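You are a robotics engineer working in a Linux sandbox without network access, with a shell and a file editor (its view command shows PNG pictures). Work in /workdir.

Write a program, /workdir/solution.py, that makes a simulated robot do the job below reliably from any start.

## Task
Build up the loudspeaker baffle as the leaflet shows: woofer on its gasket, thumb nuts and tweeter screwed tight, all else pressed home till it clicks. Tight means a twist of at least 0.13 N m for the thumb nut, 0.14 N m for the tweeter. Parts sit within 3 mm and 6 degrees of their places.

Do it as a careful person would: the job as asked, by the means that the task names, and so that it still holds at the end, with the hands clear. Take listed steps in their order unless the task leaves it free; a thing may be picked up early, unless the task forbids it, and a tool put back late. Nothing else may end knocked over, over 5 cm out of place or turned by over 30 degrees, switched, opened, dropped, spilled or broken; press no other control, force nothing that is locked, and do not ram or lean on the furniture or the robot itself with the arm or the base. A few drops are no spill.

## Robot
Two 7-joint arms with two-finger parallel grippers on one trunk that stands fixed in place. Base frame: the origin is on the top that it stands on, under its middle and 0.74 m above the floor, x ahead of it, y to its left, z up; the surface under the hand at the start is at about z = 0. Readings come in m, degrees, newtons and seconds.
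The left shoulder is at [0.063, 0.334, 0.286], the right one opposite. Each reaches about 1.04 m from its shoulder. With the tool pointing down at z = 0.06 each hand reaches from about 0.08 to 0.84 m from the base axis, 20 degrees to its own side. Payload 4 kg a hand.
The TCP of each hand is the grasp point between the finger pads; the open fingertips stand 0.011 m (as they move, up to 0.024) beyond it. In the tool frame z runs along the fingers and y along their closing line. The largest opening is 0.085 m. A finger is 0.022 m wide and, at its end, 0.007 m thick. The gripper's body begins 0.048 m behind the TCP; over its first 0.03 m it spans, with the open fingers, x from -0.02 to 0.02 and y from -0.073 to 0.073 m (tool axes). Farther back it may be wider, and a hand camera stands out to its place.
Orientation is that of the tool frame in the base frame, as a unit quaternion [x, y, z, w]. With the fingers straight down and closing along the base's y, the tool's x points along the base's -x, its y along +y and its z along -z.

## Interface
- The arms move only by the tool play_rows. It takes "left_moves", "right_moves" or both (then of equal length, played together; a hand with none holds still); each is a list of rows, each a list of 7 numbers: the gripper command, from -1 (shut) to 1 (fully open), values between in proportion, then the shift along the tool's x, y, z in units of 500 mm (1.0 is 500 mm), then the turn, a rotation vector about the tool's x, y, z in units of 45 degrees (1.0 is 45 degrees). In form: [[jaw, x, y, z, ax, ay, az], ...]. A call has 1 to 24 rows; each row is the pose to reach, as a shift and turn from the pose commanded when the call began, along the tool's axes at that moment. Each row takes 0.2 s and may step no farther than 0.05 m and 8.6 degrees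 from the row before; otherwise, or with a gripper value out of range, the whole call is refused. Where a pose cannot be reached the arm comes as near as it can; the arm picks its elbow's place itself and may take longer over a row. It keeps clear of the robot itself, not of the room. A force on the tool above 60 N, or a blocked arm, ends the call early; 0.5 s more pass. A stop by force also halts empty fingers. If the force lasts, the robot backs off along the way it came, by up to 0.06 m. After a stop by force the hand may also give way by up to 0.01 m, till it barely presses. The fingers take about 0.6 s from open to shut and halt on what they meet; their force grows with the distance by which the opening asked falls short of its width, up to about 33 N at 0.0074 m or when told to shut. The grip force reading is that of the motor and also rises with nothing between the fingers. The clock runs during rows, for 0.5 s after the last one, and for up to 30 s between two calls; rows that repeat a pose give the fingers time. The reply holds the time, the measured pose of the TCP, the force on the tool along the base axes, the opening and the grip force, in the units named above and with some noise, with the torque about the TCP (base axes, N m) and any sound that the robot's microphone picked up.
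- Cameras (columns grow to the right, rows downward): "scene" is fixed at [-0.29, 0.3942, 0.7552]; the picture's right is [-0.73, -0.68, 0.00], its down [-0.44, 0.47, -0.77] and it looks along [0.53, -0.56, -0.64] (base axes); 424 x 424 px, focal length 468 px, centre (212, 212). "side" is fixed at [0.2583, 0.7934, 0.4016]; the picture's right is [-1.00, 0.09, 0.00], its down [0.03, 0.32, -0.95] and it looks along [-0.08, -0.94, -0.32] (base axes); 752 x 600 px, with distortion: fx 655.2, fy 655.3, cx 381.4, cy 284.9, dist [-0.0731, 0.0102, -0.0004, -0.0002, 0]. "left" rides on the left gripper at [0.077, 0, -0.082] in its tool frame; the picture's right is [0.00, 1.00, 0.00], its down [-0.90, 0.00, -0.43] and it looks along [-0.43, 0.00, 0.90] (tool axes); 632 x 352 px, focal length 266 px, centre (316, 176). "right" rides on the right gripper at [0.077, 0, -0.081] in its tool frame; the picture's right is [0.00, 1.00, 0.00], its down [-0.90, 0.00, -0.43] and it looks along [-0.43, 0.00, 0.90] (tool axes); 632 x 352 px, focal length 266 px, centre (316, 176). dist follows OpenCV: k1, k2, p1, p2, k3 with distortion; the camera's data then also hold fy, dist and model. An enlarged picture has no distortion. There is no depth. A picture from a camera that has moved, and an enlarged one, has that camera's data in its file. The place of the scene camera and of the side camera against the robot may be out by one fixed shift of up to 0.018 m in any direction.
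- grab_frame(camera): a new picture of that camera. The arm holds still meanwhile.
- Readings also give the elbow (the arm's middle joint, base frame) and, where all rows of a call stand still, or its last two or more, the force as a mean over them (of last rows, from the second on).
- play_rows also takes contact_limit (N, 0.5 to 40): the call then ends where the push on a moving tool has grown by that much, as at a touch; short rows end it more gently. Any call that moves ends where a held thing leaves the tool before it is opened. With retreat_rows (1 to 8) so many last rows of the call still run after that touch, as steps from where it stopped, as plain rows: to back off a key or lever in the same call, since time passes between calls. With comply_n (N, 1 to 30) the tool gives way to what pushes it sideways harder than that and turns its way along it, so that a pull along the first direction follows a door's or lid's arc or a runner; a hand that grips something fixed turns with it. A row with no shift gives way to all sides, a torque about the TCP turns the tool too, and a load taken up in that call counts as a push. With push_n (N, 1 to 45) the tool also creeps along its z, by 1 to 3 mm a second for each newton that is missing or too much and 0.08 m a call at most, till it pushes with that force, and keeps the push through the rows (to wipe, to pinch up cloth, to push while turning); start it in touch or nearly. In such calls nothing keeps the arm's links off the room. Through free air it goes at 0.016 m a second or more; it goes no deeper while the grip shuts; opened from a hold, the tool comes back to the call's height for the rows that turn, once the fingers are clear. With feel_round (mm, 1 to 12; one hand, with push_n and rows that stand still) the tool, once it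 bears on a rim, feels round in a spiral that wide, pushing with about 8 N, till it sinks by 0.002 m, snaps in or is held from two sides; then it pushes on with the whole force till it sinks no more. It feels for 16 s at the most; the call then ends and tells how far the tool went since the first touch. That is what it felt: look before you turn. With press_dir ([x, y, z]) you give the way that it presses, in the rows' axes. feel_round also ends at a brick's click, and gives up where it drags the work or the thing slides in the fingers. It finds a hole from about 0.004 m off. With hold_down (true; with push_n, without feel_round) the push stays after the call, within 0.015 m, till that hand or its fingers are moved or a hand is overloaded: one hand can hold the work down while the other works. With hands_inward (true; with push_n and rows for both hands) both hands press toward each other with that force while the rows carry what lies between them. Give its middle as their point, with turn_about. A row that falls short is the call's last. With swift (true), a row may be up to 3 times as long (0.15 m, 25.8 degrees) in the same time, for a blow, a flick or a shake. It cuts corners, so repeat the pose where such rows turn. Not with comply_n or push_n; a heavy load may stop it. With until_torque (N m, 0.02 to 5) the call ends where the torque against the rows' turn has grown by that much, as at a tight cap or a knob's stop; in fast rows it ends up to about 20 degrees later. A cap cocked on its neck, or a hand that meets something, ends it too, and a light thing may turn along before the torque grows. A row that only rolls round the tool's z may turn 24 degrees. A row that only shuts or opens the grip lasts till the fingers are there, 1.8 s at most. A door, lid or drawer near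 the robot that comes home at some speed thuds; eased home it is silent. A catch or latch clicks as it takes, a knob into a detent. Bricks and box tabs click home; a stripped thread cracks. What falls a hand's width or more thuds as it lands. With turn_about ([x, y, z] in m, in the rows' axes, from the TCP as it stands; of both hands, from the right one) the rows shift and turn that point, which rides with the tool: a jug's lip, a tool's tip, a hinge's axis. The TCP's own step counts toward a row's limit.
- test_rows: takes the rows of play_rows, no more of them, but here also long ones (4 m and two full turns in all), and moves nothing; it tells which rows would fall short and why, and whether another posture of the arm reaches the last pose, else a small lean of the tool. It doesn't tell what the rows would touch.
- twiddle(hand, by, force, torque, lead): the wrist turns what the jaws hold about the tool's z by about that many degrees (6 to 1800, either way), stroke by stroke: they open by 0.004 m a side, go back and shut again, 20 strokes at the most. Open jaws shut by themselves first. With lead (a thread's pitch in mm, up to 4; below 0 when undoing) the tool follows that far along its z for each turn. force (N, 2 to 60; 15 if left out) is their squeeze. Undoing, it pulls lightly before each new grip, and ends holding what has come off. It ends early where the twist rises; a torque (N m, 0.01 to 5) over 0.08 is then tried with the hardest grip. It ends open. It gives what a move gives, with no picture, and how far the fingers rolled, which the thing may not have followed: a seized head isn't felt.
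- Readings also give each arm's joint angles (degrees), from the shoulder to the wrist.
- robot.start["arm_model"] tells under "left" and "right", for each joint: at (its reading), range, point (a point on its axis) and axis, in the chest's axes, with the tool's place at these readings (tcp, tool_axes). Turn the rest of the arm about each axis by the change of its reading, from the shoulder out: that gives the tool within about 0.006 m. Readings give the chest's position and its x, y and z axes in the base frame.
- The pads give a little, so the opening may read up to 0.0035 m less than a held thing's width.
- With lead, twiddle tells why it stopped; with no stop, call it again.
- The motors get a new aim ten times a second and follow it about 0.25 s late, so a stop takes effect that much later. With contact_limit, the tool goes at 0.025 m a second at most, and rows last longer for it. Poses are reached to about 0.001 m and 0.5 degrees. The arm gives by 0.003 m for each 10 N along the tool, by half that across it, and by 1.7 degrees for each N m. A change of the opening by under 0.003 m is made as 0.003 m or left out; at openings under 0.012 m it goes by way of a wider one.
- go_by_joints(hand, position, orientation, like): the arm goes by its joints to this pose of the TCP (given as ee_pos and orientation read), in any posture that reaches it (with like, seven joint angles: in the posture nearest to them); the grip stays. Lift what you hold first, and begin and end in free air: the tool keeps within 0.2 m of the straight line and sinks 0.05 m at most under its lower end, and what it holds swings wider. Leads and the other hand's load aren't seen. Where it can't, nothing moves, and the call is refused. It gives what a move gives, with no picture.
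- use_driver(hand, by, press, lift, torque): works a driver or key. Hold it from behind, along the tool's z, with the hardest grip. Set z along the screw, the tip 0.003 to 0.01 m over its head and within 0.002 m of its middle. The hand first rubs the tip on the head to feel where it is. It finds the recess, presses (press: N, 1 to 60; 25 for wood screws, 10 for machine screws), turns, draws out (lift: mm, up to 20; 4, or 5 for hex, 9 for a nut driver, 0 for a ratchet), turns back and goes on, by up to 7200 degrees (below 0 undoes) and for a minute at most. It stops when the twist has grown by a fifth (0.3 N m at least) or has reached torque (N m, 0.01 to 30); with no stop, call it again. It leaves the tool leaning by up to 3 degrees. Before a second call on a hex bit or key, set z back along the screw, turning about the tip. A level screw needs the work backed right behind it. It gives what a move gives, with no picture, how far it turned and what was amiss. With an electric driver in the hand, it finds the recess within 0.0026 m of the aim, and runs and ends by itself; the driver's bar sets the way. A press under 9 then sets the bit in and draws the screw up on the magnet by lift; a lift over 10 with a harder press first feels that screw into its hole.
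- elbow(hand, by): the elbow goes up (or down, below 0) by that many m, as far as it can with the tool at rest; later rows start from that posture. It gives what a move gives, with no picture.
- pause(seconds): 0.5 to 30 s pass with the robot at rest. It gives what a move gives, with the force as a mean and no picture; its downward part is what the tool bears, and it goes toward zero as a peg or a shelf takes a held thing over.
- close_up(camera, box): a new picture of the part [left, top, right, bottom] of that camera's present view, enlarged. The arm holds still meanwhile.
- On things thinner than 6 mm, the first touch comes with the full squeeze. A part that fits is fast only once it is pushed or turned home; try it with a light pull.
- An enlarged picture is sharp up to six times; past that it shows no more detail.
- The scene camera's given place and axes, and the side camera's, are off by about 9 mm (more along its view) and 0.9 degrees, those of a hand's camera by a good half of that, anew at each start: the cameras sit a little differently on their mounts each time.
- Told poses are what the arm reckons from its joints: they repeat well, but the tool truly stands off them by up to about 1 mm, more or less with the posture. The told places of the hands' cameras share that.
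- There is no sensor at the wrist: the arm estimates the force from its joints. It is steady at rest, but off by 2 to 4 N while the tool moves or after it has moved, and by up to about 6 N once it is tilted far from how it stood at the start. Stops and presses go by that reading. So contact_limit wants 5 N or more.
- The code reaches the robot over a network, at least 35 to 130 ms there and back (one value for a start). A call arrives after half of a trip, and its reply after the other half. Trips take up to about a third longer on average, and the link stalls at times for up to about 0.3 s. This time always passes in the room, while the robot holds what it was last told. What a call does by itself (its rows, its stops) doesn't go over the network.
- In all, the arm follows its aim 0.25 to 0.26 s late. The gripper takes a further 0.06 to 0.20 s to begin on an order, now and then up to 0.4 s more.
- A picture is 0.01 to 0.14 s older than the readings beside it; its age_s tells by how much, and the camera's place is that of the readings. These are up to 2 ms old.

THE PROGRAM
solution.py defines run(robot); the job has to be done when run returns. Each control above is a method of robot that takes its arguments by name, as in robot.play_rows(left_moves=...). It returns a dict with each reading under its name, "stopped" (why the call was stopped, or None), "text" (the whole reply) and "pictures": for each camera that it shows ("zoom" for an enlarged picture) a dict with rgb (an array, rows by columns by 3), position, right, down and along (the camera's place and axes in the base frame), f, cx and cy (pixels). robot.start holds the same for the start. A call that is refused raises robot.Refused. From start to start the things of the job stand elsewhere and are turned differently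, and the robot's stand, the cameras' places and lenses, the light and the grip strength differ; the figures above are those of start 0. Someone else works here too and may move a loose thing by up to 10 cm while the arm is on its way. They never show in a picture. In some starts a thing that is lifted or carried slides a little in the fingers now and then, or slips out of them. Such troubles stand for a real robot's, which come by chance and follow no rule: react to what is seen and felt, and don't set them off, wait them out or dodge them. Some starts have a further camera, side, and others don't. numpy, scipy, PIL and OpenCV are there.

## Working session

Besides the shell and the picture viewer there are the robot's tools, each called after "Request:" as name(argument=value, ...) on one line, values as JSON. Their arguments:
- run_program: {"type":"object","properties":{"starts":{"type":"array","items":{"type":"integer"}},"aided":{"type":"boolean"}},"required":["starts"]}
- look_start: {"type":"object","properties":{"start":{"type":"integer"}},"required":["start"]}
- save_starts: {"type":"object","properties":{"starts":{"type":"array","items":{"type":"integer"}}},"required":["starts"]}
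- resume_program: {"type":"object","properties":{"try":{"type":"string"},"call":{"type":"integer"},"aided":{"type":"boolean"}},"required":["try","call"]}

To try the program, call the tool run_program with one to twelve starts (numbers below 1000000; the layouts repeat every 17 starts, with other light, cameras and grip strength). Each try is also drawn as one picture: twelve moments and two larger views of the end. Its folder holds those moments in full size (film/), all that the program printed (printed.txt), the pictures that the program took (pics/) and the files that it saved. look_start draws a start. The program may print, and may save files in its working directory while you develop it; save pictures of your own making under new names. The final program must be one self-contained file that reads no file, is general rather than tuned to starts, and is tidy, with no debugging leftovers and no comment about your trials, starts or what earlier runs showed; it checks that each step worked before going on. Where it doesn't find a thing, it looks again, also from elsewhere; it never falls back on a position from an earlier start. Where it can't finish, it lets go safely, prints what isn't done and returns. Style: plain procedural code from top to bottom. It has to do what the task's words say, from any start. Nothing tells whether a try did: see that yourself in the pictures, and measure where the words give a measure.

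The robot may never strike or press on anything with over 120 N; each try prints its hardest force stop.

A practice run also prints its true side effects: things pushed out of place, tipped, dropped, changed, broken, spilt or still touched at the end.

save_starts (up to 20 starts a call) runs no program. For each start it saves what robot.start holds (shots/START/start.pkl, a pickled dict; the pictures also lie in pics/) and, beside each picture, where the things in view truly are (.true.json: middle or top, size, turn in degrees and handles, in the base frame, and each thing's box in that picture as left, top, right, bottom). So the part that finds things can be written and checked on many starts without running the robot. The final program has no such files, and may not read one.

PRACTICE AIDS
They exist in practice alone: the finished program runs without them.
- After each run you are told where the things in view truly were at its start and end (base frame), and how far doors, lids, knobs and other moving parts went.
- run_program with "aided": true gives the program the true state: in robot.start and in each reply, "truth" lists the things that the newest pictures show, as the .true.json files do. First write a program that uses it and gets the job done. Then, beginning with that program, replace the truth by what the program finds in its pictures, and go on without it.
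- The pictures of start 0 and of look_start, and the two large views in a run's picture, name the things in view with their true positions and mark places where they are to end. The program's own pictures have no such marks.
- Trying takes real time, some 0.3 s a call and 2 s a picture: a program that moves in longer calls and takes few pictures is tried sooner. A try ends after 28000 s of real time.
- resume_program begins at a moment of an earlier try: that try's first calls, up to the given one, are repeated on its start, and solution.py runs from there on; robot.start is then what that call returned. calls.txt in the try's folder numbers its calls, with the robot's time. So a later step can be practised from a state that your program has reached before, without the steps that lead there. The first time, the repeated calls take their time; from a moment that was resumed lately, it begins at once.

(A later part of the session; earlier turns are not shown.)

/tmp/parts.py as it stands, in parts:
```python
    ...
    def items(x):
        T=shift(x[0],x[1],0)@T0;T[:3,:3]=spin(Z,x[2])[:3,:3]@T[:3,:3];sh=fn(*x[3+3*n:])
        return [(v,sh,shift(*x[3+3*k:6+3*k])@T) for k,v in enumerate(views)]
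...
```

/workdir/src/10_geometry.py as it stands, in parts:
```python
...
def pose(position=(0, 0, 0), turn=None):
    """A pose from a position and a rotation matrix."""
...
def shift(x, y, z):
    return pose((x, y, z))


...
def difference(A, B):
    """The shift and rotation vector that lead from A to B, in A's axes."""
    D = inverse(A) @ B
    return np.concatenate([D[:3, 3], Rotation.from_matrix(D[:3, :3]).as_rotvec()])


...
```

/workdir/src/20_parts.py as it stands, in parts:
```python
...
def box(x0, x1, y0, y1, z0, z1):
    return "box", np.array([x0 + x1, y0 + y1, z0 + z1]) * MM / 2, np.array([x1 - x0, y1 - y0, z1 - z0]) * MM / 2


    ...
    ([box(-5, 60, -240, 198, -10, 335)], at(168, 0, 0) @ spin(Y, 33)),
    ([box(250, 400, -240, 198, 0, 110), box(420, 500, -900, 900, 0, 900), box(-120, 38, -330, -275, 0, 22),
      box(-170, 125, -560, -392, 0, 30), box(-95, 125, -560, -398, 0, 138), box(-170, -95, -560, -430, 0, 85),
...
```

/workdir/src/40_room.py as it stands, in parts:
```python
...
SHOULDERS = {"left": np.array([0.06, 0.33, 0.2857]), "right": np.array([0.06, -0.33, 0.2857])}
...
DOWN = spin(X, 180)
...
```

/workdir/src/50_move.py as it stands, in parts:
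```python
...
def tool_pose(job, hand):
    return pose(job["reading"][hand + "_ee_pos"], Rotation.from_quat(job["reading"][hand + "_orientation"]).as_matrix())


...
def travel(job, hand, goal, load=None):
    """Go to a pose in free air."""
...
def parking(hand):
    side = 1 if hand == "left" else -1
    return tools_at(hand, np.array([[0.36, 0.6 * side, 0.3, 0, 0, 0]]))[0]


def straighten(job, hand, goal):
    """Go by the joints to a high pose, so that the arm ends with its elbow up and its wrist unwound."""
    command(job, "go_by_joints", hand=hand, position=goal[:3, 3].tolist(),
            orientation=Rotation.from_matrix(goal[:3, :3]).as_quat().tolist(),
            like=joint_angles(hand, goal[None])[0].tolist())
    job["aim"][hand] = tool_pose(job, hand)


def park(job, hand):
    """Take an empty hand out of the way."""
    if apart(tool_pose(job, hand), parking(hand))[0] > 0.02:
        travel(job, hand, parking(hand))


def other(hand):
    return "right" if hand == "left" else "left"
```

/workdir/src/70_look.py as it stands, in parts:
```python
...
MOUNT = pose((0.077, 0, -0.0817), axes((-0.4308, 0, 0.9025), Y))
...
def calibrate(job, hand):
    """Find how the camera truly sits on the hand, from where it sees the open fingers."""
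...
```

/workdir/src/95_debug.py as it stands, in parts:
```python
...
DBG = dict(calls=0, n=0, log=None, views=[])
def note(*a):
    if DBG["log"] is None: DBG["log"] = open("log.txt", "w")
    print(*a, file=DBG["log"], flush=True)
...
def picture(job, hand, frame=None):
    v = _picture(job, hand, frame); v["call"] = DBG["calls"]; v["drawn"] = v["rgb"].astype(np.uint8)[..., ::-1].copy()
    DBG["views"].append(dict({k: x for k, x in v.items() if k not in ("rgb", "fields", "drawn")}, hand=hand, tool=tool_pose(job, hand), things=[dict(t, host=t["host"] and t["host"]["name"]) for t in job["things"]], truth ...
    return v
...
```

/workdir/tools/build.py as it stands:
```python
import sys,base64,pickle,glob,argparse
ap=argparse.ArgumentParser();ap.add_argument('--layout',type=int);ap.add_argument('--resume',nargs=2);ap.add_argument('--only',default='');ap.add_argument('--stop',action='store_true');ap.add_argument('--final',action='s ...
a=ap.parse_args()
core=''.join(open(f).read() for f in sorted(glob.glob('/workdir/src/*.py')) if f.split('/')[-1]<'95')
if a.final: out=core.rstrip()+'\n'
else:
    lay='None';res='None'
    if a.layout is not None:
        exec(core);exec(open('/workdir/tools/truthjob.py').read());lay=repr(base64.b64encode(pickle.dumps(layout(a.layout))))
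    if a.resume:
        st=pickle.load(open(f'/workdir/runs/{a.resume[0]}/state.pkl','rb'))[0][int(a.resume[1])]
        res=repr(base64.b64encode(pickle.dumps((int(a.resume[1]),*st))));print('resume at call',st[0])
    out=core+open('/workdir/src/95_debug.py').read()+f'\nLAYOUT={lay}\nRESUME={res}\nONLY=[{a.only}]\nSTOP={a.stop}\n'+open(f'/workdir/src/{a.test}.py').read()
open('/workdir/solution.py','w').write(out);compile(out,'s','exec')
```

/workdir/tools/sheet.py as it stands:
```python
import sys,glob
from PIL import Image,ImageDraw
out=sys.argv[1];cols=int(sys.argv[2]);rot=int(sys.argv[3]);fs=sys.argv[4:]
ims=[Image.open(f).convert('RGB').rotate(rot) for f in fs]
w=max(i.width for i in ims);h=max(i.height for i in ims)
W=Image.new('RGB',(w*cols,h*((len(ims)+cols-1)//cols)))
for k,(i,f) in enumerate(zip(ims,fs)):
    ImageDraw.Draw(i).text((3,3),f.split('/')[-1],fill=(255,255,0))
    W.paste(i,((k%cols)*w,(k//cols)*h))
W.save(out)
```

View /workdir/pics/side3.png

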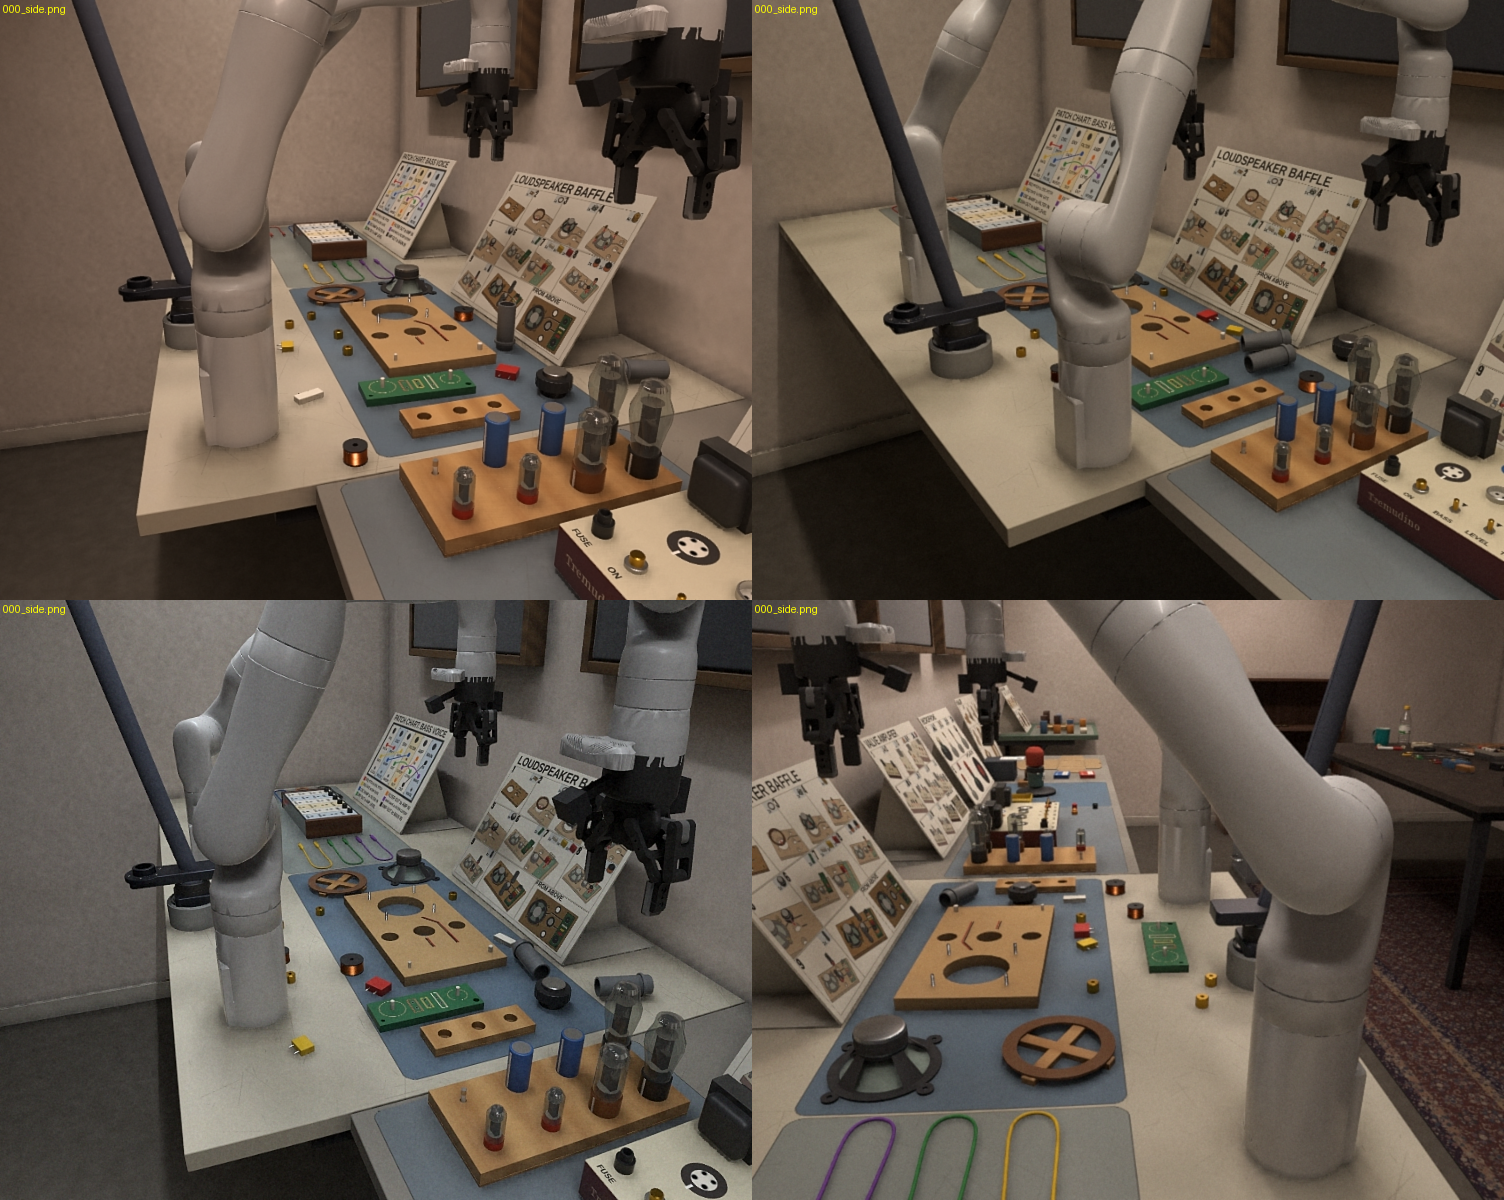

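```bash
cd /workdir && cat > /tmp/tri.py <<'EOF'
import json,numpy as np,cv2
M={1:(.372,-.09),3:(.322,-.04),8:(.372,-.19)}
def ray(s,u):
    d=json.load(open(f'shots/{s}/pics/000_side.json'))
    K=np.array([[d['f'],0,d['cx']],[0,d.get('fy',d['f']),d['cy']],[0,0,1]])
    p=cv2.undistortPoints(np.array([[u]],float),K,np.array(d['dist'],float))[0,0]
    r=np.array(d['right'])*p[0]+np.array(d['down'])*p[1]+np.array(d['along'])
    return np.array(d['position'])-np.array([*M[s],0]),r/np.linalg.norm(r)
def tri(obs):
    A=np.zeros((3,3));b=np.zeros(3)
    R=[ray(s,u) for s,u in obs]
    for o,r in R: P=np.eye(3)-np.outer(r,r);A+=P;b+=P@o
    x=np.linalg.solve(A,b);return x.round(3),[round(np.linalg.norm(np.cross(x-o,r)),3) for o,r in R]
for n,o in dict(fl=[(1,(417,96)),(3,(320,43)),(8,(409,55))],fr=[(1,(521,93)),(3,(455,59)),(8,(520,68))],br=[(1,(537,87)),(3,(482,54)),(8,(545,65))],fl2=[(1,(569,83)),(3,(524,67)),(8,(581,72))],
  leafTL=[(1,(515,172)),(3,(462,146)),(8,(519,152))],leafBR=[(1,(560,367)),(3,(543,352)),(8,(562,375))]).items(): print(n,*tri(o))
EOF
python /tmp/tri.py; python tools/sheet.py pics/t.png 1 0 shots/16/pics/000_side.png
```

```text
fl [0.291 0.755 0.44 ] [np.float64(0.005), np.float64(0.014), np.float64(0.016)]
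fr [0.358 0.283 0.428] [np.float64(0.011), np.float64(0.011), np.float64(0.019)]
br [0.347 0.185 0.44 ] [np.float64(0.005), np.float64(0.015), np.float64(0.015)]
fl2 [0.299 0.007 0.435] [np.float64(0.006), np.float64(0.009), np.float64(0.014)]
leafTL [0.298 0.177 0.266] [np.float64(0.007), np.float64(0.01), np.float64(0.012)]
leafBR [ 0.129 -0.261  0.026] [np.float64(0.013), np.float64(0.006), np.float64(0.018)]
```

View /workdir/pics/t.png

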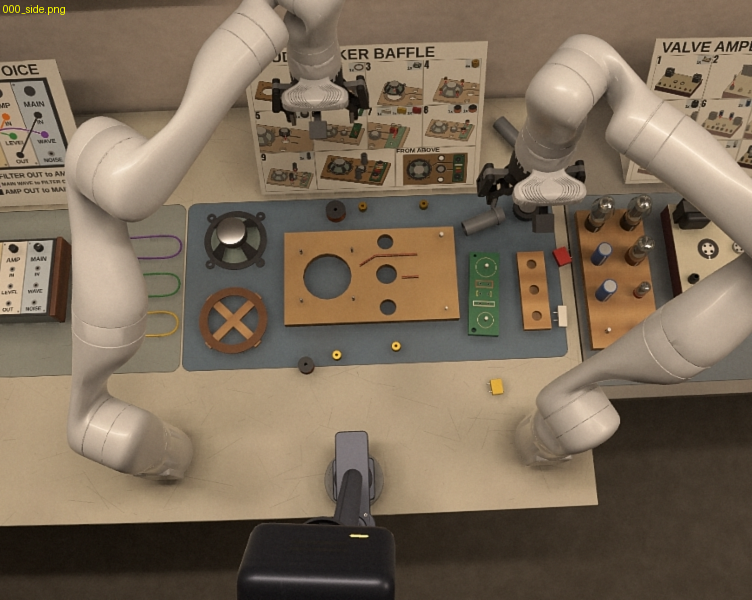

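```bash
cd /workdir && grep -n -B6 -A3 "F=\[-\?[0-9]\{3\}\|above 60\|258" runs/009_start3/log.txt | cut -c1-330 | tail -30; cat runs/009_start3/printed.txt; cat summ.txt | cut -c1-900 | head -20
```

```text
90-60 twiddle l  {'by': 1800, 'force': 15, 'torque': 0.2, 'lead': 0.8} t=149.7 p=[274.6, 88.4, 56.2] F=[0.3, 0.2, -0.4] w=24.9 j=[5, 51, -67, 127, 65, 52, 160] fingers rolled: 950.0 | strokes: 6
91-LEFT nut [0.  0.8 3. ]
92-61 twiddle l  {'by': 1800, 'force': 15, 'torque': 0.2, 'lead': 0.8} t=219.1 p=[274.1, 88.8, 54.7] F=[-1.8, 0.9, -0.6] w=24.9 j=[6, 50, -65, 128, 66, 50, 159] fingers rolled: 900.0 | strokes: 6
93-LEFT nut [-0.5  1.2  1.5]
94-62 twiddle l  {'by': 1800, 'force': 15, 'torque': 0.2, 'lead': 0.8} t=257.4 p=[273.7, 89.3, 54.2] F=[0.1, 0.7, -1.6] w=24.9 j=[14, 40, -51, 128, 57, 38, 100] fingers rolled: 336.0 | strokes: 4 | stopped: the twist at the wrist rose to the torque asked for
95-LEFT nut [-0.9  1.7  1. ]
96:63 rows l 1  t=258.3 p=[273.7, 89.4, 54.1] F=[0.1, 0.7, -1.7] w=32.8 
97-64 rows l 4  t=259.7 p=[273.3, 89.6, 99.2] F=[-2.6, 1.9, -1.6] w=32.8 
98-65 grab_frame l    
99-   fit baffle 0.87 moved [-0.7, 2.5, -0.0] [0.0, 0.0, -0.1] at [321.4, -37.5, -0.1]
--
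390-252 rows l 1  t=571.3 p=[112.4, -126.2, 69.8] F=[0.4, -0.1, -0.9] w=44.8 
391-253 rows l 2  t=572.2 p=[112.6, -126.3, 60.9] F=[-0.7, 0.1, -0.3] w=44.8 
392-254 rows l 3 {'contact_limit': 7} t=574.2 p=[112.7, -126.2, 25.4] F=[-0.3, 0.0, -0.2] w=44.8 
393-255 rows l 1  t=575.2 p=[112.6, -126.2, 25.2] F=[-0.6, -0.1, -0.1] w=28.8 
394-256 rows l 4  t=576.6 p=[112.4, -126.7, 70.1] F=[-0.4, 0.3, -2.4] w=28.8 
395-257 test_rows l 14   every row is in reach
396:258 rows l 14  t=580.0 p=[372.4, -152.2, 79.0] F=[-1.2, -0.7, -2.1] w=28.8 j=[41, 53, -33, 75, 30, 60, -94] 
397-259 rows l 3  t=581.2 p=[372.2, -152.5, 74.9] F=[-1.0, -0.5, -2.7] w=28.8 
398-260 close_up l  {'box': [149, 118, 495, 311]}  
399-   fit small coil 0.81 moved [-0.1, -0.0, -0.1] [0.0, 0.2, 0.0] at [372.1, -152.6, 49.8]
--
505-LEFT tube [ 1.4 -2.4 -9.6]
506-323 close_up l  {'box': [63, 48, 589, 341]}  
507-324 rows l 1  t=685.1 p=[245.5, -76.5, 67.3] F=[-0.8, -0.9, 1.4] w=45.9 
508-325 rows l 4  t=686.5 p=[249.1, -76.0, 94.3] F=[-1.2, -0.4, -0.8] w=45.9 
509-326 grab_frame l    
510-   fit baffle 0.92 moved [-0.4, -0.2, -0.1] [0.0, 0.0, 0.2] at [315.6, -40.5, -0.1]
511:327 close_up l  {'box': [93, 0, 557, 258]}  
512-   fit tube 0.34 moved [0.0, -0.0, 0.1] [0.0, 0.0, -0.0] at [252.5, -72.4, 6.1]
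failed 9 the fingers met something
== start 0 L [0.5421, -0.0366, 0.2979] [0.0, 1.0, 0.0, 0.0] R [0.4163, -0.52, 0.2735] [0.003, 1.0, 0.002, 0.002] ['scene', 'right', 'left', 'side'] chest [0.0, -0.0, 0.2857]
    bass capacitor [0.243, -0.167, 0.007] [0.032, 0.013, 0.033] 90.0 90 [0.0, 0.013] 
    ceramic resistor [0.259, -0.323, 0.005] [0.04, 0.009, 0.024] -180.0 90 [0.0, 0.009] 
    crossover board [0.125, -0.101, 0.013] [0.056, 0.16, 0.026] 178.0 0 [0.0, 0.026] 
    large coil [0.183, -0.363, 0.01] [0.038, 0.038, 0.02] -122.0 0 [0.0, 0.02] 
    loudspeaker baffle [0.389, -0.099, 0.018] [0.32, 0.18, 0.035] -92.0 0 [0.0, 0.035] 
    port tube [0.467, -0.329, 0.017] [0.036, 0.036, 0.08] -117.0 93 [-0.003, 0.037] 
    port tube [0.627, -0.408, 0.017] [0.036, 0.036, 0.08] -38.0 93 [-0.003, 0.037] 
    small coil [0.155, -0.238, 0.01] [0.029, 0.029, 0.02] 109.0 0 [0.0, 0.02] 
    thumb nut [0.076, 0.018, 0.007] [0.017, 0.017, 0.014] 120.0 0 [0.0, 0.014] 
    thumb nut [0.098, 0.074, 0.007] [0.017, 0.017, 0.014] -100.0 0 [0.0, 0.014] 
    thumb nut [0.235, 0.023, 0.007] [0.017, 0.017, 0.014] -71.0 0 [0.0, 0.014] 
    thumb nut [0.248, -0.22, 0.007] [0.017, 0.017, 0.014] -125.0 0 [0.0, 0.014] 
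    treble capacitor [0.238, -0.113, 0.005] [0.027, 0.01, 0.028] 32.0 90 [0.0, 0.01] 
    tweeter [0.352, -0.319, 0.018] [0.052, 0.052, 0.036] 106.0 0 [0.0, 0.036] 
    woofer [0.464, 0.182, 0.026] [0.12, 0.12, 0.052] -84.0 0 [0.0, 0.052] 
    woofer gasket [0.276, 0.164, 0.01] [0.126, 0.126, 0.003] 106.0 0 [0.008, 0.011] 
== start 1 L [0.5429, -0.0233, 0.3149] [0.0, 1.0, 0.0, 0.0] R [0.4485, -0.5592, 0.3061] [0.0, 1.0, 0.0, 0.0] ['scene', 'right', 'left', 'side'] chest [0.0001, 0.0001, 0.2858]
    bass capacitor [0.454, -0.298, 0.007] [0.032, 0.013, 0.033] 136.0 90 [0.0, 0.013] 
    ceramic resistor [0.153, -0.273, 0.005] [0.04, 0.009, 0.024] 20.0 90 [0.0, 0.009] 
```

```bash
cd /workdir && grep -ln "60 N\|too great\|force on the tool was\|exceed" runs/*/log.txt; grep -n "stopped" runs/008_start1/log.txt | grep -v "as much as was asked\|twist at" | cut -c1-400 | head; grep -n "stopped" runs/009_start*/log.txt | grep -v "as much as was asked\|twist at" | cut -c1-400 | head
```

```text
runs/009_start0/log.txt
runs/009_start0/log.txt:338:212 rows l 4 {'push_n': 10, 'press_dir': [0.26, -0.0, 0.97], 'feel_round': 3} t=419.9 p=[332.6, -214.0, 58.2] F=[-0.4, 0.9, 2.1] w=38.0 the left tool went since the first touch: [-0.0043, 0.0013, -0.0127] | stopped in row 4 (left hand): it sank and bears again, or is held from two sides; the commanded pose is now the measured one
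runs/009_start0/log.txt:433:269 rows r 4 {'push_n': 10, 'press_dir': [0.86, -0.0, 0.51], 'feel_round': 3} t=511.2 p=[439.3, -130.8, 78.2] F=[1.0, 1.8, 0.6] w=30.0 the right tool went since the first touch: [-0.0044, -0.0012, -0.0108] | stopped in row 4 (right hand): it sank and bears again, or is held from two sides; the commanded pose is now the measured one
runs/009_start0/log.txt:465:290 rows r 20  t=547.9 p=[647.4, -408.1, 283.7] F=[3.3, -1.6, 0.2] w=30.0 j=[-2, 45, 18, 45, -15, 95, -21] the right wrist leant on something, up to 258 N | hardest press of base, trunk or arm so far: 141 N | stops so far: 1, the hardest at 60 N | stopped in row 11 (right hand): the force on the tool passed its limit at 60 N (the readings are from after the stop); the c
runs/009_start0/log.txt:466:FAILED the hand was stopped on its way
runs/009_start0/log.txt:470:294 rows r 4  t=553.3 p=[639.9, -406.2, 286.1] F=[-1.9, 0.2, 0.7] w=38.4 the right wrist leant on something, up to 230 N | hardest press of base, trunk or arm so far: 226 N | stops so far: 2, the hardest at 60 N | stopped in row 4 (right hand): the force on the tool passed its limit at 60 N (the readings are from after the stop); the commanded pose is now the measured o
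runs/009_start3/log.txt:334:218 rows r 4  t=525.0 p=[418.6, -360.0, 72.1] F=[2.8, 0.3, -1.9] w=0.0 stopped in row 4 (right hand): the held thing left the tool; the commanded pose is now the measured one
runs/009_start3/log.txt:445:288 rows l 4 {'push_n': 10, 'press_dir': [0.71, 0.0, 0.71], 'feel_round': 3} t=622.4 p=[387.1, -60.4, 77.3] F=[-0.8, 1.4, 2.2] w=29.7 the left tool went since the first touch: [-0.0026, -0.0002, -0.0108] | stopped in row 4 (left hand): it sank and bears again, or is held from two sides; the commanded pose is now the measured one
runs/009_start3/log.txt:494:317 rows l 4 {'push_n': 10, 'press_dir': [0.84, -0.0, 0.55], 'feel_round': 3} t=672.6 p=[247.8, -76.1, 78.2] F=[-1.6, -0.3, 2.1] w=29.7 the left tool went since the first touch: [0.0026, -0.0015, -0.0102] | stopped in row 4 (left hand): it sank and bears again, or is held from two sides; the commanded pose is now the measured one
```

```bash
cd /workdir && cat > /tmp/a.py <<'EOF'
exec(open('/workdir/tools/off.py').read())
for s in (0,2,3,4):
    L_=pickle.load(open(f'/workdir/runs/004_start{s}/log.pkl','rb'))
    print(s,type(L_),len(L_))
    if s==2:
        for i,e in enumerate(L_):
            print(i,type(e),{k:(np.round(v,3).tolist() if k in('position','along','f') else (np.shape(v) if k=='rgb' else '')) for k,v in e.items()} if isinstance(e,dict) else [type(x) for x in e])
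EOF
python /tmp/a.py | cut -c1-260 | head -40; ls runs/004_start2/pics | head -50
```

```text
0 <class 'list'> 26
2 <class 'list'> 26
0 <class 'tuple'> [<class 'str'>, <class 'str'>, <class 'dict'>, <class 'tuple'>]
1 <class 'tuple'> [<class 'str'>, <class 'str'>, <class 'dict'>, <class 'tuple'>]
2 <class 'tuple'> [<class 'str'>, <class 'str'>, <class 'dict'>, <class 'dict'>]
3 <class 'tuple'> [<class 'str'>, <class 'str'>, <class 'dict'>, <class 'dict'>]
4 <class 'tuple'> [<class 'str'>, <class 'str'>, <class 'dict'>, <class 'tuple'>]
5 <class 'tuple'> [<class 'str'>, <class 'str'>, <class 'dict'>, <class 'dict'>]
6 <class 'tuple'> [<class 'str'>, <class 'str'>, <class 'dict'>, <class 'tuple'>]
7 <class 'tuple'> [<class 'str'>, <class 'str'>, <class 'dict'>, <class 'dict'>]
8 <class 'tuple'> [<class 'str'>, <class 'str'>, <class 'dict'>, <class 'tuple'>]
9 <class 'tuple'> [<class 'str'>, <class 'str'>, <class 'dict'>, <class 'dict'>]
10 <class 'tuple'> [<class 'str'>, <class 'str'>, <class 'dict'>, <class 'dict'>]
11 <class 'tuple'> [<class 'str'>, <class 'str'>, <class 'dict'>, <class 'tuple'>]
12 <class 'tuple'> [<class 'str'>, <class 'str'>, <class 'dict'>, <class 'dict'>]
13 <class 'tuple'> [<class 'str'>, <class 'str'>, <class 'dict'>, <class 'tuple'>]
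14 <class 'tuple'> [<class 'str'>, <class 'str'>, <class 'dict'>, <class 'tuple'>]
15 <class 'tuple'> [<class 'str'>, <class 'str'>, <class 'dict'>, <class 'dict'>]
16 <class 'tuple'> [<class 'str'>, <class 'str'>, <class 'dict'>, <class 'dict'>]
17 <class 'tuple'> [<class 'str'>, <class 'str'>, <class 'dict'>, <class 'tuple'>]
18 <class 'tuple'> [<class 'str'>, <class 'str'>, <class 'dict'>, <class 'dict'>]
19 <class 'tuple'> [<class 'str'>, <class 'str'>, <class 'dict'>, <class 'tuple'>]
20 <class 'tuple'> [<class 'str'>, <class 'str'>, <class 'dict'>, <class 'dict'>]
21 <class 'tuple'> [<class 'str'>, <class 'str'>, <class 'dict'>, <class 'tuple'>]
22 <class 'tuple'> [<class 'str'>, <class 'str'>, <class 'dict'>, <class 'dict'>]
23 <class 'tuple'> [<class 'str'>, <class 'str'>, <class 'dict'>, <class 'dict'>]
24 <class 'tuple'> [<class 'str'>, <class 'str'>, <class 'dict'>, <class 'tuple'>]
25 <class 'tuple'> [<class 'str'>, <class 'str'>, <class 'dict'>, <class 'dict'>]
3 <class 'list'> 26
4 <class 'list'> 23
000_left.json
000_left.png
000_right.json
000_right.png
000_scene.json
000_scene.png
000_side.json
000_side.png
005_zoom.json
005_zoom.png
006_zoom.json
006_zoom.png
008_zoom.json
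008_zoom.png
011_zoom.json
011_zoom.png
013_zoom.json
013_zoom.png
014_zoom.json
014_zoom.png
017_zoom.json
017_zoom.png
021_zoom.json
021_zoom.png
022_zoom.json
022_zoom.png
025_zoom.json
025_zoom.png
028_zoom.json
028_zoom.png
030_zoom.json
030_zoom.png
031_zoom.json
031_zoom.png
034_zoom.json
034_zoom.png
```

```bash
cd /workdir && cat > /tmp/a.py <<'EOF'
exec(open('/workdir/tools/off.py').read())
for s in (0,2,3,4):
    L_=pickle.load(open(f'/workdir/runs/004_start{s}/log.pkl','rb'))
    print(s,[(i,e[0],e[1],np.round(e[2]['position'],2).tolist(),int(e[2]['f'])) for i,e in enumerate(L_) if 'position' in e[2] and e[2]['position'][2]>0.2 and e[2]['f']<450])
EOF
python /tmp/a.py | cut -c1-1200
```

```text
0 []
2 []
3 []
4 []
```

```bash
cd /workdir && cat > /tmp/a.py <<'EOF'
exec(open('/workdir/tools/off.py').read())
for s in (0,2,3,4):
    L_=pickle.load(open(f'/workdir/runs/004_start{s}/log.pkl','rb'))
    if s==0: print(L_[0][:2],L_[0][2].keys(),str(L_[0][3])[:300],L_[2][:2],L_[2][2].keys(),str(L_[2][3])[:200])
EOF
python /tmp/a.py | cut -c1-1500; cat tools/maps.py | head -40
```

```text
('go', 'right') dict_keys(['stopped', 'text', 'time_s', 'left_ee_pos', 'left_orientation', 'left_force', 'left_moment', 'left_gripper_width', 'left_gripper_force', 'left_joint angles', 'left_elbow', 'right_ee_pos', 'right_orientation', 'right_force', 'right_moment', 'right_gripper_width', 'right_gripper_force', 'right_joint angles', 'right_elbow', 'chest position', 'chest axes', 'truth']) ([0.3, -0.62, 0.4], array([[ 0.7071, -0.7071,  0.    ],
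       [-0.7071, -0.7071,  0.    ],
       [ 0.    , -0.    , -1.    ]])) ('far', 'left') dict_keys(['stopped', 'text', '1.50 times; it has an f, cx and cy of its own', 'truth']) {'position': array([0.3991, 0.0303, 0.419 ]), 'right': array([-0.0018, -1.    , -0.0037]), 'down': array([-1.    ,  0.0018,  0.0009]), 'along': array([-0.0008,  0.0037, -1.    ]), 'f': 398.4, 'cx': 31
import pickle,json,glob,cv2
import numpy as np
S=520
W=np.full((4*400,5*520,3),255,np.uint8)
for s in range(17):
    im=np.full((400,520,3),255,np.uint8)
    P=lambda x,y:(int((0.40-y)*440),int((0.80-x)*440))
    th={}
    for f in glob.glob(f'shots/{s}/pics/*.true.json'):
        for t in json.load(open(f))['things']:
            th[(t['name'],tuple(t['centre']))]=t
    for y in(.33,-.33): cv2.circle(im,P(.06,y),22,(150,150,150),-1)
    cv2.circle(im,P(-.02,0),22,(150,150,150),-1)
    for k,t in th.items():
        c=t['centre'];a=np.radians(t['yaw']);sz=t['size']
        col={'bass capacitor':(0,0,255),'treble capacitor':(0,200,255),'ceramic resistor':(120,120,120),'crossover board':(0,160,0),'port tube':(200,100,0)}.get(t['name'],(0,0,0))
        if t['name'] in('thumb nut','tweeter','woofer','woofer gasket','large coil','small coil') or (t['name']=='port tube' and t['tilt']<10):
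            cv2.circle(im,P(*c[:2]),int(sz[0]/2*440),col,1)
        else:
            l,w=sz[0],sz[1]
            if t['tilt']>45: w=sz[2]
            if t['name']=='port tube': l,w=.08,.036
            u=np.array([np.cos(a),np.sin(a)]);v=np.array([-u[1],u[0]])
            pts=[P(*(np.array(c[:2])+i*u*l/2+j*v*w/2)) for i,j in((1,1),(1,-1),(-1,-1),(-1,1))]
            cv2.polylines(im,[np.array(pts)],True,col,1)
    cv2.putText(im,f'{s} n={len(th)}',(5,20),0,.7,(0,0,0))
    cv2.rectangle(im,(0,0),(519,399),(0,0,0))
    W[(s//5)*400:(s//5+1)*400,(s%5)*520:(s%5+1)*520]=im
cv2.imwrite('pics/maps.png',W)
```

```bash
cd /workdir && python - <<'EOF'
import re
p='src/20_parts.py';s=open(p).read()
s=s.replace("box(420, 500, -900, 900, 0, 900), box(-120","box(420, 500, -900, 900, 0, 900), box(335, 500, -900, 900, 385, 1200), box(-120")
open(p,'w').write(s)
EOF
cat > src/97_survey.py <<'EOF'
def run(robot):
    job = dict(robot=robot, reading=robot.start, jaw=dict(left=1.0, right=1.0), mount={}, clicks=0, things=[])
    job["aim"] = {h: tool_pose(job, h) for h in SHOULDERS}
    out = []
    def keep(tag, hand, v):
        out.append(dict(tag=tag, hand=hand, pose=v["pose"], f=v["f"], centre=v["centre"], screens=v["screens"], rgb=v["rgb"].astype(np.uint8), truth=DBG.get("truth"), joints={h: job["reading"][h + "_joint angles"] for h in SHOULDERS}))
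    for hand in ("right", "left"):
        straighten(job, hand, parking(hand))
        note("cal", calibrate(job, hand), difference(MOUNT, job["mount"][hand]).round(4))
    b = [t for t in robot.start["truth"] if t["name"] == "loudspeaker baffle"][0]["centre"]
    o = np.array([.372, -.09, 0]); job["mat"] = pose((o + np.round((np.array(b) - o) / .05) * .05) * (1, 1, 0))
    try:
        travel(job, "right", shift(0.46, -0.16, 0.33) @ DOWN)
        keep("over", "right", picture(job, "right"))
        for hand, spots in (("right", ((0.15, -0.2), (-0.1, -0.2))), ("left", ((0.15, 0.18), (-0.1, 0.18)))):
            park(job, other(hand))
            for x, y in spots:
                try: travel(job, hand, job["mat"] @ shift(x, y, 0.33) @ DOWN)
                except RuntimeError as e: print(hand, x, y, e); continue
                keep("tile", hand, picture(job, hand, (105, 0, 527, 235)))
                keep("full", hand, picture(job, hand))
    finally:
        pickle.dump((job["mat"], out), open("survey.pkl", "wb"))
EOF
python tools/build.py --test 97_survey && echo ok
```

```text
ok
```

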